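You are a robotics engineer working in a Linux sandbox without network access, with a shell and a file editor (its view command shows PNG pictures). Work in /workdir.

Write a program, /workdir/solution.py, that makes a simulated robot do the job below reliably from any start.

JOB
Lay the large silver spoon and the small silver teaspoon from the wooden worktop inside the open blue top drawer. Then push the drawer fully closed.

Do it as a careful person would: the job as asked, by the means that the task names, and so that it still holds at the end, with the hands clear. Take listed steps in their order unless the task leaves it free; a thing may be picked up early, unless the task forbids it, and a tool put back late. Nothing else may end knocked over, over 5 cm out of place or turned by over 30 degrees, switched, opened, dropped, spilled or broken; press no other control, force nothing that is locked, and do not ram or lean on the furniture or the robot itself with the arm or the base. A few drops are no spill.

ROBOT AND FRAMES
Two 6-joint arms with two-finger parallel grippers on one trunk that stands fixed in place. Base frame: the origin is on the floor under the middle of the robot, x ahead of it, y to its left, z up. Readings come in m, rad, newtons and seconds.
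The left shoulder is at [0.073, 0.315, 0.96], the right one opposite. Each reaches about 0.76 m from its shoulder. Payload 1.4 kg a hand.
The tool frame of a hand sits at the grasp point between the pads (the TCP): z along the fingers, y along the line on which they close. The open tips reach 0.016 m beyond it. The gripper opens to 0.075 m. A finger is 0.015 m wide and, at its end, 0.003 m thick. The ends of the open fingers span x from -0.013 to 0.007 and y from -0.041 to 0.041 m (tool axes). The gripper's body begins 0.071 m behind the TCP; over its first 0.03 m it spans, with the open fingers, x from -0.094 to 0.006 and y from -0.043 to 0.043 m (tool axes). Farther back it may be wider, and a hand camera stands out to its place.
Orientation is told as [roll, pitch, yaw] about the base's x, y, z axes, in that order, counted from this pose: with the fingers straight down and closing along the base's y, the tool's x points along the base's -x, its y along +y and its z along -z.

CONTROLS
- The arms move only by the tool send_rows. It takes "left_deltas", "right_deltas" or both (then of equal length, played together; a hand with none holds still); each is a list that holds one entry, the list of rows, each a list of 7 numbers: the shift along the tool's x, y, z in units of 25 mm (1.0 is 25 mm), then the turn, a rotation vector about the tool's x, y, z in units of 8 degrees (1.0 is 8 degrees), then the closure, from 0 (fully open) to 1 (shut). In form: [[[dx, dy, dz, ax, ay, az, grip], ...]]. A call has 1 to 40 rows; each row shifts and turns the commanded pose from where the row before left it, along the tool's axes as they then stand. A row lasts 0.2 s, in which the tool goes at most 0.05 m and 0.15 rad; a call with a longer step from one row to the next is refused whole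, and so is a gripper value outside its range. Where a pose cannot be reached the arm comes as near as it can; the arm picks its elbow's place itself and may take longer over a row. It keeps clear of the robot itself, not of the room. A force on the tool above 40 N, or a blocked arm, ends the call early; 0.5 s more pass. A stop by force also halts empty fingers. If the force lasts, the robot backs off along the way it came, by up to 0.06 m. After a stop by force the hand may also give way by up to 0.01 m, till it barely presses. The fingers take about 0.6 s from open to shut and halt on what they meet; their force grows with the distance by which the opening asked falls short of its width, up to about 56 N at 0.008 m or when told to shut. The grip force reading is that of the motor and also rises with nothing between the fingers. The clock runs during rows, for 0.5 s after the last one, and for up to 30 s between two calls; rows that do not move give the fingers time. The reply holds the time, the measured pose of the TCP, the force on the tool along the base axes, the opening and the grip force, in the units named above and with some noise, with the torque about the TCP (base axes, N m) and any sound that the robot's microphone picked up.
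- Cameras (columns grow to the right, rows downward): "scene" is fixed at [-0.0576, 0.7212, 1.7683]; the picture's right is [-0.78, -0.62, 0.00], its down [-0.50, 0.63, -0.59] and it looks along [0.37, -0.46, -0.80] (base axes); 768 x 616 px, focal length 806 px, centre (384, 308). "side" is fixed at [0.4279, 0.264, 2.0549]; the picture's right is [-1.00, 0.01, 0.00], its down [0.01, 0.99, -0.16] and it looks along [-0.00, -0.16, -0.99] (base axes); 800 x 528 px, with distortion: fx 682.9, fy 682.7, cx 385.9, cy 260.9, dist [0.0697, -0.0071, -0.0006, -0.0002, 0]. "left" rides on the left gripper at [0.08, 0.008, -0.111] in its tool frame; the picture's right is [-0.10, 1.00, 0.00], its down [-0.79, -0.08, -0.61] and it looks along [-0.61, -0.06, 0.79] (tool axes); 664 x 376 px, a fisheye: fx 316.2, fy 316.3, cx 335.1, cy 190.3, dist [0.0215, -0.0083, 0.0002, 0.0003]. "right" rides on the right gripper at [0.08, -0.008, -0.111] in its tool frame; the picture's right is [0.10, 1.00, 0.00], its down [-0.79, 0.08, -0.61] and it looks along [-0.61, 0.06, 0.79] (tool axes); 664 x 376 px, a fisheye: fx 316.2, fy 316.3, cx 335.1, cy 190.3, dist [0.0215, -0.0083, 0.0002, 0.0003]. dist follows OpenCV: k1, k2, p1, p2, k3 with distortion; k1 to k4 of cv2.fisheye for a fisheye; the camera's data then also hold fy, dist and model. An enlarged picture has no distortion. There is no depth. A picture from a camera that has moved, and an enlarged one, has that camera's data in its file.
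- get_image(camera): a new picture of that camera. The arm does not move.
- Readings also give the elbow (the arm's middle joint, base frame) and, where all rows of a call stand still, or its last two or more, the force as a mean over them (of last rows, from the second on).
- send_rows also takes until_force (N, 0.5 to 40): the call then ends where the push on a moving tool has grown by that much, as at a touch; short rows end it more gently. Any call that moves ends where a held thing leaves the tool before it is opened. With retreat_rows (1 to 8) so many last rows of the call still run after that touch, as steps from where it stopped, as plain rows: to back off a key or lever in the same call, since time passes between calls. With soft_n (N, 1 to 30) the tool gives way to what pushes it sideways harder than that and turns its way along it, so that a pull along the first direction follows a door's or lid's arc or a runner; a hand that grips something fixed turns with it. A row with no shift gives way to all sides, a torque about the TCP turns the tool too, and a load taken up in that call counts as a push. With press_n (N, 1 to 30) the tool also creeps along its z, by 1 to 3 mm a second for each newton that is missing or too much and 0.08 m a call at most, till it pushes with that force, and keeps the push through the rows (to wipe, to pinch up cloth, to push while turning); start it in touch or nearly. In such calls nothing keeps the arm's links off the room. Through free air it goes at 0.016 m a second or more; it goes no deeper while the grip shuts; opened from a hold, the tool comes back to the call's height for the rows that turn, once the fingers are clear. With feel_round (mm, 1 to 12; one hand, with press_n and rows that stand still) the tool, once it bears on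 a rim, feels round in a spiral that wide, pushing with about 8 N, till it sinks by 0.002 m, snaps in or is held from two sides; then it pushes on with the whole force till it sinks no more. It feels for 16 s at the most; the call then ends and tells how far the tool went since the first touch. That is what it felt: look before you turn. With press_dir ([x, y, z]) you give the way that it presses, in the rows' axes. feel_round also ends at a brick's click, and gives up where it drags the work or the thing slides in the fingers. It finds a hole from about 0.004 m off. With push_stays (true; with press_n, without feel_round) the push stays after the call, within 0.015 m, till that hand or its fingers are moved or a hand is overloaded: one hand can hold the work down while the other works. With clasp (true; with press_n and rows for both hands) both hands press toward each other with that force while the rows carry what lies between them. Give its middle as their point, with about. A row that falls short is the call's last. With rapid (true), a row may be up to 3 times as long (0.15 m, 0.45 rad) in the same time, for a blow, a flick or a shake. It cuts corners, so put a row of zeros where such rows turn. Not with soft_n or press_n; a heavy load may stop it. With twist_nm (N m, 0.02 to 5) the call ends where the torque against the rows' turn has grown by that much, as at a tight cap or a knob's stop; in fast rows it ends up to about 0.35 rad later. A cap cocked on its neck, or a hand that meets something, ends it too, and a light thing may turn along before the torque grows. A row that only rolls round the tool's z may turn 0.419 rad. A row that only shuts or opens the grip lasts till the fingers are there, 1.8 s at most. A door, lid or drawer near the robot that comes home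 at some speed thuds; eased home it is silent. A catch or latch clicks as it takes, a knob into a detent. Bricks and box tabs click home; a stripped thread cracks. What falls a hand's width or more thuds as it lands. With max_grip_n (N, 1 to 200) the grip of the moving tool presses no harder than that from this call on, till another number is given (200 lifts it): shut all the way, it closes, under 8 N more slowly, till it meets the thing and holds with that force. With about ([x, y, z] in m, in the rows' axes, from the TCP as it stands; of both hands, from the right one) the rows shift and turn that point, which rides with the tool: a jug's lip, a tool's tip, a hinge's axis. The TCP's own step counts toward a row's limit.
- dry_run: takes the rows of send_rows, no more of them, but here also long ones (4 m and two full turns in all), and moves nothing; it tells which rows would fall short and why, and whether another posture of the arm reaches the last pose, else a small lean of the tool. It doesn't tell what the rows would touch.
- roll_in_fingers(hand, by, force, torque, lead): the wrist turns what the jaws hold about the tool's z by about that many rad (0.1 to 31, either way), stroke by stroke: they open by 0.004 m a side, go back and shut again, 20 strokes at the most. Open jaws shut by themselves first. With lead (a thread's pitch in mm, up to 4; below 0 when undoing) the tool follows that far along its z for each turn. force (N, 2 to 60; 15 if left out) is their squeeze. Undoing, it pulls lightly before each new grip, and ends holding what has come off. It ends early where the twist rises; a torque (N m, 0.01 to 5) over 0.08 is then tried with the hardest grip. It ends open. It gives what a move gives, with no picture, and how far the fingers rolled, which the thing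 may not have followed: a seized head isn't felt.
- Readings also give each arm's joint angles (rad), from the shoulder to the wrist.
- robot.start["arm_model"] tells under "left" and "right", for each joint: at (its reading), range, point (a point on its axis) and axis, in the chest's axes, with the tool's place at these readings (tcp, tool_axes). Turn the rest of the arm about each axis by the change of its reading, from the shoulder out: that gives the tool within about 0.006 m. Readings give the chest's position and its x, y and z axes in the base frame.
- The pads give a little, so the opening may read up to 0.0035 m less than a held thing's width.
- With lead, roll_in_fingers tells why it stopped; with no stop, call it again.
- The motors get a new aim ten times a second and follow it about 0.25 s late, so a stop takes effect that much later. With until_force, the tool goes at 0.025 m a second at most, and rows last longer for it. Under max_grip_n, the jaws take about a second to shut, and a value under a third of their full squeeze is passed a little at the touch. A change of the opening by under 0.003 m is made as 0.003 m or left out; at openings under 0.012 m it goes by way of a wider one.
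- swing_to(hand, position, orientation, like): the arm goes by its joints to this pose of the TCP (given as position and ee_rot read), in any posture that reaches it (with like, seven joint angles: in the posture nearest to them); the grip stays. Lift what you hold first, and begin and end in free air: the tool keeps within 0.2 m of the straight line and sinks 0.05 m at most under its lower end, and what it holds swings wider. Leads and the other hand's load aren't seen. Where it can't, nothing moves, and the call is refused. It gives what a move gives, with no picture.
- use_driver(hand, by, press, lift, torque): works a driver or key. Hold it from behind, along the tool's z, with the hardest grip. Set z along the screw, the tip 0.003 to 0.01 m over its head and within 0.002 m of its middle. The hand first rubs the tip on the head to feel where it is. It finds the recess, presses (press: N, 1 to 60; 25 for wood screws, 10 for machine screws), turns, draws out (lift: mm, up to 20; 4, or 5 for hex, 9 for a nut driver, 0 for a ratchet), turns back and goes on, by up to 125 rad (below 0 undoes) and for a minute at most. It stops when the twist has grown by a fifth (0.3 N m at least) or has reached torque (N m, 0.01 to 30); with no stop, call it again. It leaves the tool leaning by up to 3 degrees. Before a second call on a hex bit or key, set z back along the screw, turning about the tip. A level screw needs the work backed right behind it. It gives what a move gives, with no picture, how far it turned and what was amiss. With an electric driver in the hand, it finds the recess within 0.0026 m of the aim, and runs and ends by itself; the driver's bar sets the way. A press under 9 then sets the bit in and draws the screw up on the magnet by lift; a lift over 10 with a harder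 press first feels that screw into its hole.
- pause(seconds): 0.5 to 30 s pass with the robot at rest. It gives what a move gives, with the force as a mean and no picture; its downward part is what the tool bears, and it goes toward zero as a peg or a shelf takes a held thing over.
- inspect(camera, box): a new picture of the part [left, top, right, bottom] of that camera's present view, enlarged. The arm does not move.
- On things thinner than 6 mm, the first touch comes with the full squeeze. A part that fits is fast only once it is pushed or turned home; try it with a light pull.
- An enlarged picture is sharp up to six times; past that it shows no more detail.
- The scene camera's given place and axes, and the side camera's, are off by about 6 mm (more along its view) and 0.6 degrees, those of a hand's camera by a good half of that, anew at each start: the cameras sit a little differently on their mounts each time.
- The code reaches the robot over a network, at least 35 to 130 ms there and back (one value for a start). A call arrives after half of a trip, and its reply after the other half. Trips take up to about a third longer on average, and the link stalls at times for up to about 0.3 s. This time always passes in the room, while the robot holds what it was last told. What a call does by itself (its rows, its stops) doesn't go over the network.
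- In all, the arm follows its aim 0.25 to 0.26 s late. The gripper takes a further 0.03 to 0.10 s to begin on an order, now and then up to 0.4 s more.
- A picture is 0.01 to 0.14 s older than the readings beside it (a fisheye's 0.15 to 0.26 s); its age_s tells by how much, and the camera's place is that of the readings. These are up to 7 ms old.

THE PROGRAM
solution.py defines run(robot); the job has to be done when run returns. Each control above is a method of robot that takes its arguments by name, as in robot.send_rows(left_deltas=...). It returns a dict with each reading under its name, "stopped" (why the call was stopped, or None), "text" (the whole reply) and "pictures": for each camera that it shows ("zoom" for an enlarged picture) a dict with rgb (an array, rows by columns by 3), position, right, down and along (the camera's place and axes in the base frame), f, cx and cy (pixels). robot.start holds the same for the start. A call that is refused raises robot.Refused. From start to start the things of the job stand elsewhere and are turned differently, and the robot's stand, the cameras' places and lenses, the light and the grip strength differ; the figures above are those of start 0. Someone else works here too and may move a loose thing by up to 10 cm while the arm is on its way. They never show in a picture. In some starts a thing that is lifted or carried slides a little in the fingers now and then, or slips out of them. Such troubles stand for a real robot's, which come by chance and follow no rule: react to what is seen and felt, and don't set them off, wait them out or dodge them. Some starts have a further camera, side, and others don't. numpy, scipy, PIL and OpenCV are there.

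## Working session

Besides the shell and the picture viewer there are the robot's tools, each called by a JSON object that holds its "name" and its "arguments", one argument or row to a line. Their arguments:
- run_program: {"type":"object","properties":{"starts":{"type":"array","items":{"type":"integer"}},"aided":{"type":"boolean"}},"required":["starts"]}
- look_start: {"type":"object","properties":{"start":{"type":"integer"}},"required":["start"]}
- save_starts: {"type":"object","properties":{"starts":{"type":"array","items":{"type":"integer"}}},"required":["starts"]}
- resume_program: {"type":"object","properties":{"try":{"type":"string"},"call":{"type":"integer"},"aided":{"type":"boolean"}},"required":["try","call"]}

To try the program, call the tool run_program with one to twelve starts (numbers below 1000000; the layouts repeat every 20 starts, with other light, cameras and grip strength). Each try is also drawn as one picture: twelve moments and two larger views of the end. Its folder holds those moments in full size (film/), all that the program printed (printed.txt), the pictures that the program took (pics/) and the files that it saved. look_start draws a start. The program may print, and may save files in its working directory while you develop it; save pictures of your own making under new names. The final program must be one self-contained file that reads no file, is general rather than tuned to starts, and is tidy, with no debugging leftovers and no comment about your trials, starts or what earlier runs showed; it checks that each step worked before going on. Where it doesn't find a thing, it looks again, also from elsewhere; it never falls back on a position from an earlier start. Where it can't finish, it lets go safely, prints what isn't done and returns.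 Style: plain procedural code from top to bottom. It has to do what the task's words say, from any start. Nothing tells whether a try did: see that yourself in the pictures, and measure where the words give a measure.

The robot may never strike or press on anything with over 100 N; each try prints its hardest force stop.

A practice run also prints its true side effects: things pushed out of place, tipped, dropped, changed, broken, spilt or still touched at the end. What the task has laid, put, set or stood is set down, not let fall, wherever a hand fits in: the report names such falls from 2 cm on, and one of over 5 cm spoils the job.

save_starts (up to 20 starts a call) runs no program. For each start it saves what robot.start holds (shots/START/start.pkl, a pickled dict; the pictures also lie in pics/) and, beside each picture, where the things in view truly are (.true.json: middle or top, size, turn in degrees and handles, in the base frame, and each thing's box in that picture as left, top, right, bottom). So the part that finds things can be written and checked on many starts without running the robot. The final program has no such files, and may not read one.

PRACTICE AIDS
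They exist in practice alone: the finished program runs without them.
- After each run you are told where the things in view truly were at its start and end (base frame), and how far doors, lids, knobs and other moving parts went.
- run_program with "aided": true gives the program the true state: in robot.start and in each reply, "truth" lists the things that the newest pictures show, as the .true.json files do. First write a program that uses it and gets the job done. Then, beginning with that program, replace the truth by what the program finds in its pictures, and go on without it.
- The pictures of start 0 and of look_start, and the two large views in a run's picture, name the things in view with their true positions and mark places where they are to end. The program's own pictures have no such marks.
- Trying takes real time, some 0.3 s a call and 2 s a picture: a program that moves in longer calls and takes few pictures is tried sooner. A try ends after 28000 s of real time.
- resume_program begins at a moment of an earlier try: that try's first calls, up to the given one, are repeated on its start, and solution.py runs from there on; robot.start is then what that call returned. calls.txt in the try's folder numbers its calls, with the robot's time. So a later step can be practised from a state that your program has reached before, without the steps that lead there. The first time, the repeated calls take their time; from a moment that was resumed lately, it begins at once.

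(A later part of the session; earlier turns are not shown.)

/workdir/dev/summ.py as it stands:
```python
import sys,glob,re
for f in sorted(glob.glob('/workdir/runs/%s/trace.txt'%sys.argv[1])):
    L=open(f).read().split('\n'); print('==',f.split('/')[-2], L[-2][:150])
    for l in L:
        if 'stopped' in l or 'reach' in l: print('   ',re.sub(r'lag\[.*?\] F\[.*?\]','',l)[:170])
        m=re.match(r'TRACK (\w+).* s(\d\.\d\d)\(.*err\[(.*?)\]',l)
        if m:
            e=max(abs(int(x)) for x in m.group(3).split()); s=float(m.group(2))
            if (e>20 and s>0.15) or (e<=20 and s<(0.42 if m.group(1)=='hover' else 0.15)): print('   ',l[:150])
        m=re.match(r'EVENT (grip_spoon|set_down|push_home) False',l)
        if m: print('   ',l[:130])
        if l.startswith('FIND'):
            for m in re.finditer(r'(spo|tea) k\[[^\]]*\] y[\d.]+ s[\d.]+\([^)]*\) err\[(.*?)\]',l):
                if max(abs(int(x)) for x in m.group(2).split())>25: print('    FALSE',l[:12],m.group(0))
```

```bash
cd /workdir/dev; python3 summ.py '015*'; cd ../runs; sed -n '/#15 /,/#28 /p' 015_start206/trace.txt | grep -v "   look" | cut -c1-200; grep KITCHEN 015_start207/trace.txt; tail -8 015_start207/trace.txt | cut -c1-200
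```

```text
== 015_start201 grip+ set_+ grip+ set_+ push+ calls 77 t 151.6
== 015_start202 grip+ set_+ grip+ set_+ push+ calls 79 t 160.1
== 015_start203 grip- grip+ set_+ grip+ set_+ push+ calls 97 t 183.9
    EVENT grip_spoon False o0.0198 spo k[-155  133  919] y191 t0 tea k[-151   34  917] y358 t18
== 015_start204 grip+ set_+ grip+ set_+ push+ calls 80 t 162.9
== 015_start205 grip+ set_+ grip+ set_+ push+ calls 82 t 155.3
== 015_start206 grip+ set_- grip+ set_+ push+ calls 78 t 160.3
      #23 lift<set_down<g<lay_spoon t43 p[0.4983, 0.1874, 0.9775]  o0.0000 g40 stopped in row 6 (left hand): the held thing left the tool; the commanded pose is now the measu
    EVENT set_down False o0.0000 spo k[-182  102  919] y195 t0 tea k[ -76 -129  767] y214 t17
== 015_start207 grip- grip+ set_+ grip+ set_+ calls 84 t 159.2
    EVENT grip_spoon False o0.0191 spo k[-150   95  919] y181 t0 tea k[-109   22  917] y176 t3
      #40 set_opening<lay_spoon<work_on_spoon<lay_spoo t76 p[0.5872, 0.1226, 0.7854]  o0.0199 g0 left hand out of reach, approached as far as the arm can: row 1 (row 1: the a
    TRACK touch spo k[-149   91  916] y182.6 s0.13(0.13 0.33 0.07) err[-1  4] 1.6 step [-2.6  5.1 -2. ] tip [-0.25 -4.48  7.92]
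      #75 set_opening<lay_spoon<work_on_spoon<lay_spoo t133 p[0.5485, 0.0639, 0.7865]  o0.0267 g0 left hand out of reach, approached as far as the arm can: row 1 (row 1: the 
      #82 shut_drawer t154 p[0.2594, 0.0579, 0.7732]  o0.0000 g36 left hand out of reach, approached as far as the arm can: row 6 (row 6: the arm would meet the robot's body;
== 015_start208 grip- grip+ set_+ grip+ set_+ push+ calls 89 t 179.7
    EVENT grip_spoon False o0.0198 spo k[-152   30  919] y172 t0 tea k[-287  120  917] y7 t13
== 015_start215 grip+ set_+ grip+ set_+ push+ calls 76 t 156.2
== 015_start216 grip- grip+ set_- grip+ set_+ rake grip+ set_+ push+ calls 138 t 270.4
    EVENT grip_spoon False o0.0196 spo k[-120   93  919] y166 t0 tea k[-228   89  917] y96 t18
      #39 lift<set_down<g<lay_spoon t79 p[0.5262, 0.2327, 0.9779]  o0.0000 g41 stopped in row 6 (left hand): the held thing left the tool; the commanded pose is now the measu
    EVENT set_down False o0.0000 spo k[-120   93  919] y166 t0 tea k[-238   83  917] y97 t13
  #15 shift<settle_at<land<grip_spoon t33 p[0.5003, 0.1876, 0.956] lag[1 3 5] F[1.4, 0.3, 1.6] o0.0201 g0 
  #16 shift<settle_at<land<grip_spoon t34 p[0.5, 0.1867, 0.9562] lag[1 3 5] F[-0.2, 0.9, 1.1] o0.0201 g0 
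  #17 shift<lower_to_touch<land<grip_spoon t36 p[0.5, 0.1864, 0.9475] lag[1 3 6] F[1.5, 0.3, 0.9] o0.0201 g0 
  #18 shift<lower_to_touch<land<grip_spoon t37 p[0.5002, 0.1858, 0.9388] lag[1 2 8] F[0.7, 0.3, 3.3] o0.0201 g0 
  #19 shift<lower_to_touch<land<grip_spoon t38 p[0.4995, 0.1855, 0.9274] lag[0 2 6] F[-0.1, -0.1, 1.8] o0.0201 g0 
  #20 shift<lower_to_touch<land<grip_spoon t39 p[0.4995, 0.1853, 0.9266] lag[ 0  2 15] F[3.5, 0.5, 7.9] o0.0201 g0 
  #21 get_image {'camera': 'left'}
TRACK touch tea k[-115    9  910] y15.0 s0.56(0.56 0.70 0.50) err[-2 -2] 1.4 step [1.4 0.2 1. ] tip [-0.27 -1.08  3.7 ]
  #22 set_opening<grip_spoon<g<work_on_spoon t41 p[0.5024, 0.187, 0.9261] lag[ 3  3 15] F[3.4, 0.6, 6.3] o0.0072 g53 
EVENT grip_spoon True o0.0072 spo k[-182  102  919] y195 t0 tea k[-113   13  917] y14 t1
  #23 lift<set_down<g<lay_spoon t43 p[0.4983, 0.1874, 0.9775] lag[-1  4  2] F[-0.6, -0.2, 0.4] o0.0000 g40 stopped in row 6 (left hand): the held thing left the tool; the commanded pose is now the mea
EVENT set_down False o0.0000 spo k[-182  102  919] y195 t0 tea k[ -76 -129  767] y214 t17
  #24 set_opening<lay_spoon<work_on_spoon<lay_spoo t45 p[0.4982, 0.1871, 0.9775] lag[0 0 0] F[-0.1, 1.0, -0.1] o0.0199 g0 
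  #25 lift<work_on_spoon<lay_spoons t46 p[0.4988, 0.1873, 0.9762] lag[1 0 1] F[3.0, 0.1, 1.8] o0.0199 g0 
  #26 set_opening<fits_in_view<search<lay_spoons t48 p[0.4984, 0.1874, 0.9754] lag[0 0 0] F[-0.6, -0.1, 0.1] o0.0745 g0 
  #27 travel<fits_in_view<search<lay_spoons t50 p[0.4899, 0.2397, 1.0544] lag[ 1 -1 -2] F[5.1, -1.0, 1.3] o0.0745 g0 
  #28 get_image {'camera': 'left'}
KITCHEN 0.152 [0.638  0.1799] -43.9 front -0.283 err [-10.   4.] 1.1
KITCHEN 0.036 [0.5996 0.4687] -16.4 front -0.375 err [-241.  181.] 28.6
KITCHEN 0.129 [0.6651 0.1732] -44.0 front -0.296 err [14. 19.] 1.0
FIND drawer spo k[ -53 -154  764] y180.6 s0.65(0.57 0.57 0.72) err[2 0] 1.6
  #80 set_opening<shut_drawer t146 p[0.4445, 0.1551, 0.8899] lag[-20   4 -31] F[-4.4, 0.7, -1.0] o0.0000 g36 
  #81 travel<shut_drawer t153 p[0.2602, 0.0593, 0.8887] lag[-18   6 -29] F[0.0, -0.2, 1.0] o0.0000 g36 
  #82 shut_drawer t154 p[0.2594, 0.0579, 0.7732] lag[-19   4 -24] F[0.6, -0.2, 2.6] o0.0000 g36 left hand out of reach, approached as far as the arm can: row 6 (row 6: the arm would meet the robot's b
  #83 shut_drawer t156 p[0.2745, 0.0539, 0.9098] lag[-4  0 -7] F[-0.5, 0.4, -3.0] o0.0000 g36 
Not done: both spoons lie in the drawer, but it could not be pushed shut.
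  #84 travel t159 p[0.2145, 0.1198, 1.0726] lag[-2 -4 -4] F[-1.0, -0.7, -0.6] o0.0000 g36 
grip- grip+ set_+ grip+ set_+ calls 84 t 159.2
```

```bash
cd /workdir; wc -l dev/parts/*; cat dev/parts/00_head.py dev/parts/10_cam.py dev/parts/20_drawer.py
```

```text
   33 dev/parts/00_head.py
   55 dev/parts/10_cam.py
  142 dev/parts/20_drawer.py
  221 dev/parts/30_arm.py
  105 dev/parts/35_handcam.py
  183 dev/parts/40_spoon.py
  217 dev/parts/50_plan.py
  244 dev/parts/60_job.py
 1200 total
"""Lay the spoon and the teaspoon from the worktop in the open drawer, then push it shut.

The left arm does the work. A fixed camera finds the drawer, the hand's camera finds the
spoons and guides each grasp, and every height is taken by touch. A spoon that lies too far
away to be gripped is first drawn nearer with the fingertips.

The "kitchen frame" has its origin under the worktop's front edge at the drawer's middle:
u runs to the right along the edge, v into the worktop, z up from the floor. Lengths are in m.
"""
from types import SimpleNamespace

import cv2
import numpy as np
from scipy.optimize import minimize
from scipy.spatial.transform import Rotation

UP = np.array([0.0, 0.0, 1.0])

WORKTOP_Z, WORKTOP_UNDER_Z = 0.91, 0.87
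DRAWER_FLOOR_Z, DRAWER_WALL_Z = 0.76, 0.842
FRONT_FOOT_Z, FRONT_TOP_Z = 0.725, 0.867
FRONT_HALF, INSIDE_HALF = 0.298, 0.2615
SHUT_V = 0.038      # the drawer's face lies this far under the worktop when it is shut

# Boxes (low corner, high corner, kitchen frame) that the arm keeps out of: the cabinets,
# the side wall, and the parts of the worktop on which other things stand.
KEEP_OUT = np.array([
    [[-2.0, SHUT_V, 0.0], [0.35, 0.62, WORKTOP_UNDER_Z]],
    [[0.35, -2.0, 0.0], [1.0, 1.0, 3.0]],
    [[-0.39, 0.265, WORKTOP_Z], [0.35, 0.62, 1.11]],
    [[0.09, 0.06, WORKTOP_Z], [0.35, 0.62, 1.18]],
    [[-0.15, 0.185, WORKTOP_Z], [-0.04, 0.3, 0.932]],
])

# ---------------------------------------------------------------- general helpers

def combinations(*values):
    return [grid.ravel() for grid in np.meshgrid(*values, indexing="ij")]


def climb(merit, start, steps):
    """The nearest peak of a function and its height."""
    simplex = start + np.vstack([np.zeros(len(steps)), np.diag(steps)])
    result = minimize(lambda values: -merit(values), start, method="Nelder-Mead",
                      options=dict(initial_simplex=simplex, xatol=2e-4, fatol=1e-3, maxfev=300))
    return result.x, -result.fun


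# ---------------------------------------------------------------- cameras

def camera_axes(cam):
    return np.array([cam["right"], cam["down"], cam["along"]], float)


def project(cam, points):
    """Pixels at which a camera shows points of the base frame."""
    x, y, z = np.moveaxis((points - cam["position"]) @ camera_axes(cam).T, -1, 0)
    if cam.get("model") == "fisheye":
        radius = np.hypot(x, y) + 1e-12
        angle = np.arctan2(radius, z)
        scale = angle * np.polyval([*cam["dist"][::-1], 1.0], angle ** 2) / radius
        x, y = x * scale, y * scale
    else:
        z = np.maximum(z, 1e-3)
        x, y = x / z, y / z
        if "dist" in cam:
            k1, k2, _, _, k3 = cam["dist"]
            scale = np.polyval([k3, k2, k1, 1.0], np.minimum(x * x + y * y, 2.0))
            x, y = x * scale, y * scale
    return np.stack([cam["cx"] + cam["f"] * x, cam["cy"] + cam.get("fy", cam["f"]) * y], -1)


def sample(cam, image, points):
    """Values of an image of that camera at points of the base frame; 0 outside of it."""
    pixels = project(cam, points).astype(np.float32)
    values = cv2.remap(image, pixels.reshape(len(pixels), -1, 2), None, cv2.INTER_LINEAR)
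    return values.reshape(pixels.shape[:-1] + image.shape[2:])


def level_axes(yaw):
    """Rows: the level direction at that yaw, the one to its left, and up."""
    c, s = np.cos(yaw), np.sin(yaw)
    return np.array([[c, s, 0.0], [-s, c, 0.0], [0.0, 0.0, 1.0]])


def log_colour(rgb, blur):
    return np.log(cv2.GaussianBlur(rgb.astype(np.float32), (0, 0), blur) + 12.0)


# ---------------------------------------------------------------- finding the drawer

def furniture(front):
    """Boxes (low corner, high corner) in the kitchen frame, with the drawer's face at v = front."""
    wall = INSIDE_HALF + 0.015
    return np.array([
        [[-2.0, 0.0, WORKTOP_UNDER_Z], [0.345, 0.62, WORKTOP_Z]],
        [[-FRONT_HALF, front, FRONT_FOOT_Z], [FRONT_HALF, front + 0.019, FRONT_TOP_Z]],
        [[-wall, front + 0.019, 0.748], [-INSIDE_HALF, front + 0.5, DRAWER_WALL_Z]],
        [[INSIDE_HALF, front + 0.019, 0.748], [wall, front + 0.5, DRAWER_WALL_Z]],
        [[-0.1, front - 0.041, 0.790], [0.1, front - 0.029, 0.802]],
        [[-wall, front + 0.019, 0.748], [wall, front + 0.033, DRAWER_WALL_Z]],
        [[-wall, front + 0.019, 0.748], [wall, front + 0.5, DRAWER_FLOOR_Z]],
    ])


def make_kitchen(x, y, yaw, front):
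    return SimpleNamespace(origin=np.array([x, y, 0.0]), yaw=yaw, axes=level_axes(yaw), front=front)


def to_base(kitchen, points):
    return kitchen.origin + np.asarray(points, float) @ kitchen.axes


def to_kitchen(kitchen, points):
    return (points - kitchen.origin) @ kitchen.axes.T


def guess_kitchens(cam):
    """Likeliest places where a wooden edge, a pale gap and a blue strip run side by side."""
    colour = log_colour(cam["rgb"], 0.8)
    warmth = colour[..., 0] - colour[..., 2]
    warmth -= np.percentile(warmth, 35)
    wood, blue = np.clip((warmth - 0.15) / 0.25, 0, 1), np.clip((-warmth - 0.15) / 0.25, 0, 1)
    pale = (1 - wood - blue) * np.clip(cam["rgb"].max(2) / 60.0, 0, 1)
    kinds = np.dstack([wood, blue, pale]).astype(np.float32)
    cell, middle = 0.007, np.array([0.4, 0.15, 0.0])
    steps = np.arange(-0.8, 0.8, cell)
    u, v = np.meshgrid(steps, steps)
    gaps = np.arange(round(0.15 / cell), round(0.44 / cell))

    def band(image, half, near, far):
        size = (round(2 * half / cell), round((far - near) / cell))
        mean = cv2.blur(np.ascontiguousarray(image), size, borderType=cv2.BORDER_CONSTANT)
        return np.roll(mean, -round((near + far) / 2 / cell), 0)

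    guesses = []
    for yaw in np.radians(np.arange(-180, 180, 3)):
        axes = level_axes(yaw)
        grid = middle + np.stack([u, v, 0 * u], -1) @ axes
        low = sample(cam, kinds, grid + UP * FRONT_TOP_Z)
        high = sample(cam, kinds, grid + UP * WORKTOP_Z)
        rim = np.where((v > (cam["position"] - middle) @ axes[1])[..., None], low, high)
        edge = (band(rim[..., 0], 0.3, 0, 0.021) + band(rim[..., 2], 0.24, -0.021, 0)
                + band(high[..., 0], 0.3, 0.01, 0.07))
        edge[(grid @ axes[1] < 0.25) | (np.linalg.norm(grid, axis=2) > 1.0)] = -9
        front = (2 * band(low[..., 1], FRONT_HALF, 0, 0.021) - band(low[..., 1], 0.24, 0.028, 0.049)
                 + band(low[..., 2], 0.24, 0.028, 0.15))
        fronts = np.stack([np.roll(front, gap, 0) for gap in gaps])
        total = edge + fronts.max(0)
        at = np.unravel_index(total.argmax(), total.shape)
        guesses.append((total[at], *grid[at][:2], yaw, -cell * gaps[fronts[(..., *at)].argmax()]))
    guesses = np.array(guesses)
    score = guesses[:, 0]
    peaks = guesses[(score >= np.roll(score, 1)) & (score > np.roll(score, -1))]
    return peaks[np.argsort(-peaks[:, 0])[:2]]


def in_sight(points, eye, front):
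    """Whether no furniture stands between points and an eye (all in the kitchen frame)."""
    boxes = np.vstack([furniture(front), [[[-2, SHUT_V, 0], [0.32, 0.6, WORKTOP_UNDER_Z]]]])
    points, eye = points[..., None, None, :], eye[..., None, None, :]
    reach = (boxes + [[0.001], [-0.001]] - points) / (eye - points)
    enter, leave = reach.min(-2).max(-1), reach.max(-2).min(-1)
    return ~np.any((enter < leave) & (leave > 0), -1)


def furniture_edges(front, eye):
    """Points on the furniture's edges that can be seen from eye, their directions, and
    whether they slide with the drawer (all in the kitchen frame)."""
    points, directions, slides = [], [], []
    for index, box in enumerate(furniture(front)[:5]):
        low, high = np.maximum(box[0], [-0.6, -1, 0]), np.minimum(box[1], [1, 0.25, 1])
        for axis in range(3):
            for corner in ((0, 0), (0, 1), (1, 0), (1, 1)):
                start = np.where(np.insert(corner, axis, 0), high, low)
                spacing = 0.02 if axis == 0 else 0.008
                for along in np.arange(low[axis] + 0.004, high[axis], spacing):
                    points.append(np.where(np.arange(3) == axis, along, start))
                    directions.append(np.eye(3)[axis])
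                    slides.append(index > 0)
    seen = in_sight(np.array(points), eye, front)
    return np.array(points)[seen], np.array(directions)[seen], np.array(slides)[seen]


def edge_maps(cam, spread):
    """For each of 12 directions, how clearly the picture has an edge that runs that way."""
    colour = log_colour(cam["rgb"], 0.8)
    gx, gy = (cv2.Sobel(colour, cv2.CV_32F, *order) / 8 for order in ((1, 0), (0, 1)))
    maps = []
    for angle in np.arange(12) * np.pi / 12:
        across = np.abs(gy * np.cos(angle) - gx * np.sin(angle)).max(2)
        along = np.abs(gx * np.cos(angle) + gy * np.sin(angle)).max(2)
        strength = np.maximum(across - 2.5 * along, 0) * cam.get("mask", 1)
        strength = cv2.GaussianBlur((strength / (strength + 0.03)).astype(np.float32), (0, 0), spread)
        maps.append(strength - cv2.GaussianBlur(strength, (0, 0), 12))
    return np.array(maps)


def fit_kitchen(cam, start, u_range, v_range):
    """Lay the furniture's edges on the picture, near a first guess: how well they fit, and where."""
    coarse, fine = edge_maps(cam, 2.5), edge_maps(cam, 1.0)
    points, directions, slides = furniture_edges(start.front, to_kitchen(start, cam["position"]))

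    def agreement(change, maps):
        du, dv, turn, slide, dz = change
        axes = level_axes(start.yaw + turn)
        world = to_base(start, [du, dv, dz]) + (points + np.outer(slides, [0, slide, 0])) @ axes
        pixels = project(cam, world)
        run = project(cam, world + 0.005 * directions @ axes) - pixels
        way = np.round(np.arctan2(run[:, 1], run[:, 0]) * 12 / np.pi).astype(int) % 12
        x, y = np.round(pixels).astype(int).T
        shown = (x >= 0) & (y >= 0) & (x < maps.shape[2]) & (y < maps.shape[1])
        return maps[way[shown], y[shown], x[shown]].sum() / len(points) - (dz / 0.15) ** 2

    def refine(change):
        for maps, step in ((coarse, 0.008), (fine, 0.003)):
            change, score = climb(lambda change: agreement(change, maps), change, step * np.array([1, 1, 2, 1, 1]))
        return score, change

    tries = np.transpose(combinations(np.arange(-u_range, u_range, 0.007), np.arange(-v_range, v_range, 0.007),
                                      [-0.02, 0, 0.02], [0, 0.008], [0]))
    tries = sorted(tries, key=lambda change: -agreement(change, coarse))
    score, (du, dv, turn, slide, _) = max(map(refine, tries[:60:6]), key=lambda fit: fit[0])
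    return score, make_kitchen(*to_base(start, [du, dv, 0])[:2], start.yaw + turn, start.front + slide)


def find_kitchen(cam):
    """The kitchen's place as one picture shows it."""
    fits = [fit_kitchen(cam, make_kitchen(*guess[1:]), 0.28, 0.014) for guess in guess_kitchens(cam)]
    return max(fits, key=lambda fit: fit[0])[1]
```

```bash
cd /workdir; cat dev/parts/30_arm.py dev/parts/35_handcam.py dev/parts/40_spoon.py
```

```text
# ---------------------------------------------------------------- the arm's geometry

ARM_BASE = np.array([0.06, 0.30, 0.96])
SHOULDER_OUT, UPPER_ARM, FOREARM, FOREARM_KINK, WRIST_LINK = 0.02, 0.264, 0.2523, 0.2402, 0.074
WRIST_TO_TCP = np.array([0.044, 0.0, 0.1662])
JOINT_LOW = np.array([-2.583, -1.536, 0.035, -1.536, 0.035, -2.059])
JOINT_HIGH = np.array([3.019, 2.059, 3.054, 1.536, 3.107, 2.059])
TOOL_DOWN = np.diag([-1.0, 1.0, -1.0])
FINGER_TIP = np.array([0.0, 0.0, 0.016])
CAMERA_BALL = np.array([0.088, 0.009, -0.121, 0.015])
FULL_OPENING = 0.075
TRUNK_BOX = np.array([[[-0.08, -0.45, 0.82], [0.17, 0.45, 0.87]]])


def tool_rotation(heading, lean, roll=0.0):
    """Tool axes (columns) with the fingers leaning from straight down towards the heading."""
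    angles = np.stack(np.broadcast_arrays(heading, roll, -np.asarray(lean)), -1)
    turn = Rotation.from_euler("ZXY", angles.reshape(-1, 3)).as_matrix()
    return turn.reshape(angles.shape[:-1] + (3, 3)) @ TOOL_DOWN


def level(heading):
    return np.stack([np.cos(heading), np.sin(heading), np.zeros_like(heading)], -1)


def joints_for(position, rotation):
    """Joint angles for tool poses, and whether each lies well within the arm's range."""
    x, y, z = np.moveaxis(rotation, -1, 0)
    wrist = position - rotation @ WRIST_TO_TCP - ARM_BASE
    azimuth = np.arctan2(wrist[..., 1], wrist[..., 0])
    out, side = level(azimuth), level(azimuth + np.pi / 2)
    pitch = np.arctan2((z * out).sum(-1), z[..., 2]) % (2 * np.pi)
    radius = np.hypot(wrist[..., 0], wrist[..., 1]) - SHOULDER_OUT - WRIST_LINK * np.sin(pitch)
    height = wrist[..., 2] - WRIST_LINK * np.cos(pitch)
    span = np.hypot(radius, height)
    bend = np.arccos(np.clip((span ** 2 - UPPER_ARM ** 2 - FOREARM ** 2) / (2 * UPPER_ARM * FOREARM), -1, 1))
    shoulder = np.arctan2(radius, height) - np.arctan2(FOREARM * np.sin(bend), UPPER_ARM + FOREARM * np.cos(bend))
    elbow = bend + FOREARM_KINK
    hinge = np.sin(pitch)[..., None] * UP - np.cos(pitch)[..., None] * out
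    joints = np.stack([-azimuth, shoulder, elbow, pitch - shoulder - elbow,
                       np.pi / 2 + np.arcsin(np.clip((z * side).sum(-1), -1, 1)),
                       np.arctan2(-(y * hinge).sum(-1), -(x * hinge).sum(-1))], -1)
    in_range = np.all((joints > JOINT_LOW + 0.06) & (joints < JOINT_HIGH - 0.06), -1)
    return joints, in_range & (span < UPPER_ARM + FOREARM - 0.006) & (np.abs(joints[..., 4] - np.pi / 2) < 1.2)


def arm_pose(joints):
    """Tool position and axes, elbow, wrist and wrist motor for joint angles."""
    turn, shoulder, elbow, pitch, sway, roll = np.moveaxis(joints, -1, 0)
    out, side = level(-turn), level(np.pi / 2 - turn)

    def link(angle):
        return np.sin(angle)[..., None] * out + np.cos(angle)[..., None] * UP

    elbow_at = ARM_BASE + SHOULDER_OUT * out + UPPER_ARM * link(shoulder)
    wrist_at = elbow_at + FOREARM * link(shoulder + elbow - FOREARM_KINK)
    hand, hinge = link(shoulder + elbow + pitch), link(shoulder + elbow + pitch - np.pi / 2)
    sway, roll = sway[..., None], roll[..., None]
    z, y = np.sin(sway) * hand - np.cos(sway) * side, np.sin(sway) * side + np.cos(sway) * hand
    rotation = np.stack([-np.cos(roll) * hinge - np.sin(roll) * y, np.cos(roll) * y - np.sin(roll) * hinge, z], -1)
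    centre = wrist_at + WRIST_LINK * hand
    return centre + rotation @ WRIST_TO_TCP, rotation, elbow_at, wrist_at, centre + 0.06 * hinge


def arm_balls(joints, opening):
    """Centres and radii of balls that cover the arm, all but the last 3 cm of the fingers."""
    position, rotation, elbow, wrist, motor = arm_pose(joints)
    finger = [(-0.035, 0.004, -0.028, 0.012), (-0.008, 0.004, -0.04, 0.012), (-0.055, 0.008, -0.048, 0.014),
              (-0.076, 0.010, -0.066, 0.014), (-0.03, 0.012, -0.062, 0.014)]
    hand = [(x, side * (opening / 2 + y), z, radius) for x, y, z, radius in finger for side in (-1, 1)]
    hand += [(x, y, -0.086, 0.016) for x in (-0.08, -0.044, -0.008) for y in (-0.034, 0.034)]
    hand += [(-0.044, 0, -0.12, 0.033), (-0.044, 0, -0.166, 0.035), (0.04, 0.005, -0.121, 0.008), CAMERA_BALL]
    hand = np.array(hand)
    links = [motor] + [wrist + share * (elbow - wrist) for share in (0, 0.25, 0.5, 0.75, 1)]
    centres = np.concatenate([position[..., None, :] + hand[:, :3] @ np.swapaxes(rotation, -1, -2),
                              np.stack(links, -2)], -2)
    return centres, np.concatenate([hand[:, 3], np.full(len(links), 0.042)])


def box_distance(points, boxes):
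    """Distance from each point to the nearest box; negative inside."""
    nearest = np.inf
    for low, high in boxes:
        beyond = np.maximum(low - points, points - high)
        distance = np.linalg.norm(np.maximum(beyond, 0), axis=-1) + np.minimum(beyond.max(-1), 0)
        nearest = np.minimum(nearest, distance)
    return nearest


def clearance(kitchen, joints, opening):
    """Least distance between the arm and the room (but for the drawer's floor) or the trunk."""
    centres, radii = arm_balls(joints, opening)
    boxes = np.vstack([furniture(kitchen.front)[:-1], KEEP_OUT])
    distance = np.minimum(box_distance(to_kitchen(kitchen, centres), boxes), box_distance(centres, TRUNK_BOX))
    return (distance - radii).min(-1)


def azimuth_of(point):
    """The direction in which a point lies from the arm's base."""
    return np.arctan2(point[..., 1] - ARM_BASE[1], point[..., 0] - ARM_BASE[0])


# ---------------------------------------------------------------- moving

def tool_pose(reading):
    rotation = Rotation.from_euler("xyz", reading["left_ee_rot"]).as_matrix() @ TOOL_DOWN
    return np.array(reading["left_position"]), rotation


def make_arm(robot):
    """The left arm: its newest reading, the pose and closure that it was last told, the turn
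    from the told to the true tool, and the estimates of its camera's place on the mount."""
    position, rotation = tool_pose(robot.start)
    return SimpleNamespace(robot=robot, reading=robot.start, position=position, rotation=rotation,
                           grip=0.0, twist=np.eye(3), mounts=[])


def read_position(arm):
    return tool_pose(arm.reading)[0]


def within_reach(arm, position, rotation):
    """Whether the true tool can be brought to these poses."""
    return joints_for(position, arm.twist.T @ rotation)[1]


def send(arm, rows):
    """Play rows. If the robot ends them early, go on from where it stands and return False."""
    for first in range(0, len(rows), 40):
        arm.reading = arm.robot.send_rows(left_deltas=[rows[first:first + 40]])
        if arm.reading["stopped"] or "out of reach" in arm.reading["text"]:
            arm.position, arm.rotation = tool_pose(arm.reading)
            return False
    return True


def follow(arm, poses, speed=0.15, rest=0):
    """Go through tool poses in straight lines, then stand for some rows."""
    rows = []
    for position, rotation in poses:
        offset, turn = position - arm.position, Rotation.from_matrix(arm.rotation.T @ rotation).as_rotvec()
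        count = max(1, int(np.ceil(max(np.linalg.norm(offset) / (0.2 * speed), np.linalg.norm(turn) / 0.12))))
        for index in range(count):
            axes = arm.rotation @ Rotation.from_rotvec(turn * index / count).as_matrix()
            step = np.concatenate([offset @ axes / 0.025, np.degrees(turn) / 8]) / count
            rows.append([*step.tolist(), arm.grip])
        arm.position, arm.rotation = np.array(position), rotation
    return send(arm, rows + [[0.0] * 6 + [arm.grip]] * rest)


def shift(arm, offset, speed=0.1, rest=0):
    return follow(arm, [(arm.position + offset, arm.rotation)], speed, rest)


def settle_at(arm, position, rotation):
    """Bring the true tool over a position and no lower than it, making up for the wrist's
    error and the joints' give."""
    arrived = follow(arm, [(position, arm.twist.T @ rotation)], speed=0.1, rest=1)
    for _ in range(4):
        miss = position - read_position(arm)
        miss[2] = miss[2] / 2 if miss[2] > 0.01 else 0.0
        if not arrived or (abs(miss @ rotation[:, 1]) < 0.0012 and np.linalg.norm(miss) < 0.004):
            break
        arrived = shift(arm, np.clip(0.8 * miss, -0.01, 0.01), speed=0.015, rest=1)
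    return arrived


def set_opening(arm, opening):
    grip = float(np.clip(1 - opening / FULL_OPENING, 0, 1))
    if grip != arm.grip:
        arm.grip = grip
        follow(arm, [], rest=4)


def holding(arm):
    return arm.grip == 1 and arm.reading["left_opening"] > 0.0008


def joint_steps(stops):
    """Small steps of the joint angles from the first of some postures through the others."""
    return np.vstack([np.linspace(start, end, int(np.abs(end - start).max() / 0.07) + 2)[1:]
                      for start, end in zip(stops, stops[1:])])


def joint_path(stops):
    """The tool's poses along those steps."""
    return list(zip(*arm_pose(joint_steps(stops))[:2]))


def folded(azimuth):
    """Joint angles with the hand drawn in high above the trunk."""
    return np.array([-azimuth, -0.35, 1.75, 1.25, np.pi / 2, 0.0])


def travel(arm, kitchen, goal):
    """Go to joint angles through free air, folding the arm on the way if need be."""
    start = joints_for(arm.position, arm.rotation)[0]
    routes = [[start, goal], [start, folded(-start[0]), goal], [start, folded(-goal[0]), goal],
              [start, folded(-start[0]), folded(-goal[0]), goal]]

    def room(route):
        steps = joint_steps(route)
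        position, rotation = arm_pose(steps)[:2]
        tips = box_distance(to_kitchen(kitchen, position + rotation @ FINGER_TIP), furniture(kitchen.front))
        return round(min(clearance(kitchen, steps, FULL_OPENING).min(), tips.min() - 0.01, 0.04), 2)

    return follow(arm, joint_path(max(routes, key=room)), speed=0.22, rest=1)


def lower_to_touch(arm, expected):
    """Lower the tool in steps until it stays behind its command; the higher above the expected
    height, the farther behind. False if nothing bears it down to a little under that height."""
    height = read_position(arm)[2]
    while min(height, arm.position[2] + 0.02) > expected - 0.03:
        if not shift(arm, -0.01 * UP, speed=0.025):
            return False
        before, height = height, read_position(arm)[2]
        if before - height < 0.003 and height - arm.position[2] > np.clip(height - expected - 0.005, 0.008, 0.03):
            return True
    return False


# ---------------------------------------------------------------- the hand's camera

# A finger's outline as the hand's camera sees it, in tool axes, y counted from its pad.
FINGER_OUTLINE = np.array([[-0.0423, 0.0, -0.045], [-0.0118, 0.0, 0.0032], [0.006, 0.0003, 0.017],
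                           [0.006, 0.0038, 0.0163], [0.006, 0.0085, -0.0101], [0.006, 0.0233, -0.045]])


def finger_points(points, opening, side):
    return (np.asarray(points) + [0, opening / 2, 0]) * [1, side, 1]


def mount_error(cam, position, rotation, opening):
    """How far the camera sits from its given place, in tool axes, going by the dark fingers."""
    brightness = log_colour(cam["rgb"], 0.8).mean(2)
    corners = np.arange(len(FINGER_OUTLINE))
    outline = np.transpose([np.interp(np.linspace(0, corners[-1], 41), corners, axis) for axis in FINGER_OUTLINE.T])

    def contrast(error, gap):
        total = 0.0
        for side in (-1, 1):
            pixels = project(cam, position + (finger_points(outline, opening, side) - error) @ rotation.T)
            outward = side * np.gradient(pixels, axis=0)[:, ::-1] * [1, -1]
            outward *= gap / np.linalg.norm(outward, axis=1)[:, None]
            outer, inner = cv2.remap(brightness, np.float32([pixels + outward, pixels - outward]), None, cv2.INTER_LINEAR)
            total += np.tanh((outer - inner) / 0.6).mean()
        return total

    steps = np.arange(-0.01, 0.0101, 0.002)
    error = max(np.transpose(combinations(steps, steps, [-0.005, 0, 0.005])), key=lambda error: contrast(error, 2.5))
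    return climb(lambda error: contrast(error, 1.2), error, [0.002] * 3)[0]


def hand_mask(cam, position, rotation, opening):
    """1 where the picture shows the room, 0 where the hand or the lens's rim hides it."""
    height, width = cam["rgb"].shape[:2]
    columns, rows = np.meshgrid(np.arange(width) - cam["cx"], np.arange(height) - cam["cy"])
    mask = (np.hypot(columns, rows) < 1.1 * cam["f"]).astype(np.uint8)
    root = [[0.006, 0.028, -0.06], [0.006, 0.015, -0.074], [-0.09, 0.0, -0.074]]
    parts = [finger_points([*FINGER_OUTLINE, *root], opening, side) for side in (-1, 1)]
    parts.append([[x, y, z] for x in (0.006, -0.09) for y in (-0.046, 0.046) for z in (-0.064, -0.13)])
    for part in parts:
        corners = project(cam, position + np.array(part) @ rotation.T)
        cv2.fillConvexPoly(mask, cv2.convexHull(np.round(corners).astype(np.int32)), 0)
    return cv2.erode(mask, np.ones((5, 5), np.uint8))


def sight_lines(cam, pixels):
    """Unit vectors along which the hand's camera sees pixels."""
    matrix = np.array([[cam["f"], 0, cam["cx"]], [0, cam["fy"], cam["cy"]], [0, 0, 1]])
    flat = cv2.fisheye.undistortPoints(np.float64(pixels).reshape(-1, 1, 2), matrix, np.float64(cam["dist"]))
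    lines = np.insert(flat.reshape(-1, 2), 2, 1, axis=1) @ camera_axes(cam)
    return (lines / np.linalg.norm(lines, axis=1)[:, None]).reshape(np.shape(pixels)[:-1] + (3,))


def wrist_error(cam, kitchen):
    """The turn from the hand's read orientation to its true one: it makes the straight
    lines of the picture run along the kitchen's axes."""
    grey = (60 * log_colour(cam["rgb"], 0.5).mean(2) - 140).clip(0, 255).astype(np.uint8)
    found = cv2.createLineSegmentDetector(quant=1.0).detect(grey)[0]
    ends = np.zeros((0, 2, 2)) if found is None else found.reshape(-1, 2, 2)
    x, y = ends.mean(1).astype(int).T
    ends = ends[(np.linalg.norm(ends[:, 0] - ends[:, 1], axis=1) > 12) & (cam["mask"][y, x] > 0)]
    if len(ends) < 10:
        return np.eye(3)
    first, last = np.moveaxis(sight_lines(cam, ends), 1, 0)
    length = np.linalg.norm(first - last, axis=1)
    normal, middle = np.cross(first, last) / length[:, None], (first + last) / 2

    def cost(turn, spread):
        axes = Rotation.from_rotvec(-turn).apply(kitchen.axes)
        miss = (normal @ axes.T) ** 2 / (1.05 - (middle @ axes.T) ** 2)
        width = spread ** 2 + (0.001 / length) ** 2
        return 0.05 * (turn @ turn) / 0.07 ** 2 - (length * np.exp(-miss.min(1) / (2 * width))).sum()

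    turn = np.zeros(3)
    for spread in (0.06, 0.03, 0.012):
        turn = minimize(cost, turn, args=(spread,)).x
    return Rotation.from_rotvec(turn).as_matrix()


def true_view(cam, position, rotation, opening, mount, kitchen):
    """A hand's picture with its camera put right, a mask, and the tool's pose as it shows it."""
    cam = {**cam, "position": cam["position"] + rotation @ mount}
    cam["mask"] = hand_mask(cam, position, rotation, opening)
    turn = wrist_error(cam, kitchen)
    axes = {name: turn @ cam[name] for name in ("right", "down", "along")}
    return {**cam, **axes, "position": position + turn @ (cam["position"] - position),
            "tool": (position, turn @ rotation)}


def take_picture(robot, camera):
    return robot.get_image(camera=camera)["pictures"][camera]


def look(arm, kitchen):
    """Take a picture from the hand, and learn from it how the true tool is turned."""
    cam = take_picture(arm.robot, "left")
    hand = (*tool_pose(arm.reading), arm.reading["left_opening"])
    if arm.grip < 1:
        arm.mounts.append(mount_error(cam, *hand))
    view = true_view(cam, *hand, np.median(arm.mounts, 0), kitchen)
    arm.twist = view["tool"][1] @ arm.rotation.T
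    return view


# ---------------------------------------------------------------- finding a spoon

SPOON_LENGTHS = {"spoon": 0.189, "teaspoon": 0.14}
BOWL = 0.33     # the bowl's deepest point, in shares of the length from the spoon's middle

# Steps in log brightness and in two hues that stand out on the worktop and on the drawer's floor.
WOOD_STEPS, PLAIN_STEPS = (0.35, 0.18, 0.1), (0.3, 0.055, 0.04)

# One side of a spoon, in shares of its length: along it towards the bowl, across it, and up.
SPOON_SIDE = np.array([
    [-0.500, 0.000, 0.014], [-0.492, 0.019, 0.014], [-0.470, 0.031, 0.012], [-0.423, 0.031, 0.009],
    [-0.317, 0.029, 0.016], [-0.212, 0.025, 0.033], [-0.106, 0.021, 0.054], [0.000, 0.016, 0.073],
    [0.079, 0.013, 0.086], [0.132, 0.014, 0.089], [0.169, 0.019, 0.084], [0.185, 0.037, 0.079],
    [0.212, 0.066, 0.072], [0.254, 0.090, 0.067], [0.302, 0.102, 0.067], [0.340, 0.103, 0.067],
    [0.386, 0.095, 0.067], [0.439, 0.073, 0.067], [0.476, 0.045, 0.067], [0.500, 0.000, 0.067]])


def make_spoon(name, centre, yaw):
    """A spoon that lies with its middle over a point of the floor, its bowl pointing along yaw."""
    return SimpleNamespace(name=name, length=SPOON_LENGTHS[name], centre=np.array(centre), yaw=yaw)


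def spoon_point(spoon, along):
    """The floor under a spoon at shares of its length from the middle."""
    return spoon.centre + np.multiply.outer(along, spoon.length * level(spoon.yaw))


def spoon_distance(points, spoon):
    """How far points lie beside a spoon's outline, seen from above."""
    along, across, _ = np.moveaxis((points - spoon.centre) @ level_axes(spoon.yaw).T / spoon.length, -1, 0)
    beside = np.maximum(np.abs(across) - np.interp(along, *SPOON_SIDE.T[:2]), 0)
    return spoon.length * np.hypot(np.maximum(np.abs(along) - 0.5, 0), beside)


def spoon_outline(length):
    """Points evenly spaced round a spoon, in its own axes, and the outward direction at each."""
    ring = length * np.vstack([SPOON_SIDE, SPOON_SIDE[-2::-1] * [1, -1, 1]])
    way = np.concatenate([[0], np.cumsum(np.linalg.norm(np.diff(ring, axis=0), axis=1))])
    marks = np.linspace(0, way[-1], 120, endpoint=False)
    points = np.transpose([np.interp(marks, way, axis) for axis in ring.T])
    outward = np.cross(UP, np.roll(points, -1, 0) - np.roll(points, 1, 0))
    return points, outward / np.linalg.norm(outward, axis=1)[:, None]


def unlike(first, second):
    step = first - second
    square = step[..., 0] ** 2 + step[..., 1] ** 2 + step[..., 2] ** 2
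    return square / (1 + square)


def shades(cam, floor_points):
    """Five values a pixel: brightness and two hues, scaled so that a step of 1 stands out,
    1 where the room is seen, and how unlike the pixel is to the floor around it."""
    steps = WOOD_STEPS if floor_points[0, 2] > DRAWER_WALL_Z else PLAIN_STEPS
    weights = np.array([[1 / 3, 1 / 3, 1 / 3], [1, 0, -1], [-0.5, 1, -0.5]]) / np.vstack(steps)
    values = (log_colour(cam["rgb"], 0.8) @ weights.T).astype(np.float32)
    seen = cam["mask"].astype(np.float32)
    floor = sample(cam, np.dstack([values, seen]), floor_points)
    hue = np.median(floor[floor[..., 3] > 0.98][:, 1:3], 0) if floor[..., 3].max() > 0.98 else 0
    share = (seen * np.exp(-((values[..., 1:] - hue) ** 2).sum(-1) / 2) + 1e-6)[..., None]
    sums = cv2.GaussianBlur(np.dstack([share * values, share]), (0, 0), 20)
    scale = np.float32([0.6, 1, 1])
    return np.dstack([values, seen, unlike(scale * values, scale * sums[..., :3] / sums[..., 3:])])


def edge_evidence(inner, near, far):
    """How much three shades look like a thing's inside and two of the even ground beside it."""
    step = np.minimum(unlike(inner, near), inner[..., 4])
    clutter = np.minimum(unlike(near, far), near[..., 4])
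    return (inner[..., 3] * near[..., 3] > 0.98) * (step - 0.7 * clutter)


def both_parts(handle, bowl):
    """One score from the evidence for a handle and for a bowl: high only if both are."""
    return np.sqrt((np.maximum(handle, 0) + 0.01) * (np.maximum(bowl, 0) + 0.01))


def guess_spoons(cam, image, name, kitchen, area):
    """Likeliest poses of a spoon whose middle lies in a level area (two corners, kitchen frame)."""
    length, cell = SPOON_LENGTHS[name], 0.002
    margin = int(0.55 * length / cell) + 4
    columns, rows = ((area[1] - area[0])[:2] / cell).astype(int) + 1
    x, y = np.meshgrid(np.arange(-margin, columns + margin), np.arange(-margin, rows + margin))
    grid = to_base(kitchen, area[0] + cell * np.stack([x, y, 0 * x], -1))
    stations = length * SPOON_SIDE[[2, 3, 4, 5, 6, 7, 9, 12, 13, 15, 17, 18]]
    layers = [np.asfortranarray(sample(cam, image, grid + height * UP)) for height in stations[:, 2]]
    best, best_yaw = np.zeros((rows, columns)), np.zeros((rows, columns))
    for yaw in np.radians(np.arange(0, 360, 4)):
        to_cells = level_axes(yaw - kitchen.yaw)[:2, :2] / cell
        found = []
        for (along, half, _), layer in zip(stations, layers):
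            sides = []
            for side in (-1, 1):
                spots = [[along, side * across] for across in (max(half - 0.006, 0), half + 0.004, half + 0.009)]
                sides.append(edge_evidence(*(layer[y:y + rows, x:x + columns]
                                             for x, y in margin + np.round(spots @ to_cells).astype(int))))
            found.append(0.5 * np.minimum(*sides) + 0.25 * sum(sides))
        total = both_parts(np.mean(found[:7], 0) + 0.1, np.mean(found[7:], 0) + 0.1)
        best_yaw[total > best], best = yaw, np.maximum(best, total)
    peaks = (best == cv2.dilate(best, np.ones((9, 9)))) & (best > best.min())
    centres = grid[margin:-margin, margin:-margin][peaks]
    free = box_distance(to_kitchen(kitchen, centres), KEEP_OUT) > 0
    order = np.argsort(-best[peaks][free])[:8]
    return [make_spoon(name, centre, yaw) for centre, yaw in zip(centres[free][order], best_yaw[peaks][free][order])]


def fit_spoon(cam, image, guess, leeway):
    """Lay a spoon's outline on the picture. Leeway tells by how much the guess may well be
    off: along the spoon, across it, in height and in yaw."""
    points, outward = spoon_outline(guess.length)
    axes = level_axes(guess.yaw)
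    inward = np.abs(points[:, 1]) / np.maximum(np.abs(outward[:, 1]), 0.3) + 0.002 * np.abs(outward[:, 0])
    probes = points + 0.001 * np.array([0 * outward, outward, np.cross(UP, outward)])
    here, outside, ahead = project(cam, guess.centre + probes @ axes)
    run = np.linalg.norm(ahead - here, axis=1)
    pixel = np.clip(0.001 * run / np.abs(np.linalg.det(np.stack([outside - here, ahead - here], 1))), 0.0005, 0.003)
    sight = axes @ (guess.centre - cam["position"])

    def offset(change):
        return [*change[:2], 0] + change[2] * sight / sight[2]

    def shades_at(change, gap):
        steps = np.array([-np.minimum(gap, inward), gap, gap + 0.002 + 2 * pixel])
        spots = (points + steps[..., None] * outward) @ level_axes(guess.yaw + change[3])
        return sample(cam, image, guess.centre + offset(change) @ axes + spots)

    def merit(change, gap):
        strain = (np.append(offset(change), change[3]) / leeway) ** 2
        return edge_evidence(*shades_at(change, gap)).mean() - 0.01 * (strain + 0.1 * strain ** 2).sum()

    wide, tight = 0.002 + 1.5 * pixel, 1.5 * pixel
    steps = np.arange(-2, 3)
    starts = np.transpose(combinations(0.006 * steps, 0.004 * steps, leeway[2] * steps[1:4], [0]))
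    change = max(starts, key=lambda change: merit(change, wide))
    for gap in (wide, tight):
        change = climb(lambda change: merit(change, gap), change, [0.004, 0.002, leeway[2] / 2, 0.02])[0]
    inner, near, far = shades_at(change, 2.5 * pixel)
    weight = np.minimum(run, 0.7) / 0.7 * (inner[:, 3] * near[:, 3] > 0.98)
    found = weight * edge_evidence(inner, near, far)
    part = np.digitize(points[:, 0] / guess.length, [-0.25, 0.17])
    spoon = make_spoon(guess.name, guess.centre + offset(change) @ axes, guess.yaw + change[3])
    spoon.end, spoon.stem, spoon.bowl = np.bincount(part, found) / (np.bincount(part, weight) + 3)
    spoon.score = both_parts((spoon.end + spoon.stem) / 2, spoon.bowl)
    return spoon


def level_mask(cam, kitchen, height):
    """1 where a picture sees down to a height without furniture in the way."""
    rows, columns = cam["mask"].shape
    lines = sight_lines(cam, np.dstack(np.meshgrid(np.arange(2, columns, 4), np.arange(2, rows, 4))))
    points = cam["position"] + lines * (height - cam["position"][2]) / np.minimum(lines[..., 2:], -0.01)
    clear = in_sight(to_kitchen(kitchen, points), to_kitchen(kitchen, cam["position"]), kitchen.front)
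    return cv2.resize(cv2.erode(clear.astype(np.uint8), np.ones((3, 3))), (columns, rows)) * cam["mask"]


def find_spoons(cam, kitchen, area):
    """All the good fits of either spoon to what a picture shows in a level area."""
    cam = {**cam, "mask": level_mask(cam, kitchen, area[0, 2] + 0.01)}
    floor = np.transpose(combinations(*np.linspace(*area, 30).T[:2], area[0, 2:]))
    image = shades(cam, to_base(kitchen, floor))
    fits = [fit_spoon(cam, image, guess, [0.05, 0.05, 0.008, 0.3])
            for name in SPOON_LENGTHS for guess in guess_spoons(cam, image, name, kitchen, area)]
    return [spoon for spoon in fits if spoon.score > 0.42]


def best_fits(fits, known):
    """The best fit for each name that is not yet known; no two spoons share a bowl."""
    found = dict(known)
    for spoon in sorted(fits, key=lambda spoon: -spoon.score):
        if all(spoon_distance(spoon_point(spoon, BOWL), other) > 0.005 for other in found.values()):
            found.setdefault(spoon.name, spoon)
    return {name: spoon for name, spoon in found.items() if name not in known}


def track_spoon(cam, kitchen, spoon, height_leeway):
    """The spoon fitted anew to a close picture of the worktop. Its score tells how clearly it shows."""
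    u, v, z = to_kitchen(kitchen, spoon.centre)
    floor = np.transpose(combinations(u + np.linspace(-0.06, 0.06, 15), max(v, 0.055) + np.linspace(-0.05, 0.05, 15), [z]))
    fit = fit_spoon(cam, shades(cam, to_base(kitchen, floor)), spoon, [0.006, 0.008, height_leeway, 0.05])
    fit.score = np.median([fit.end, fit.stem, fit.bowl])
    return fit
```

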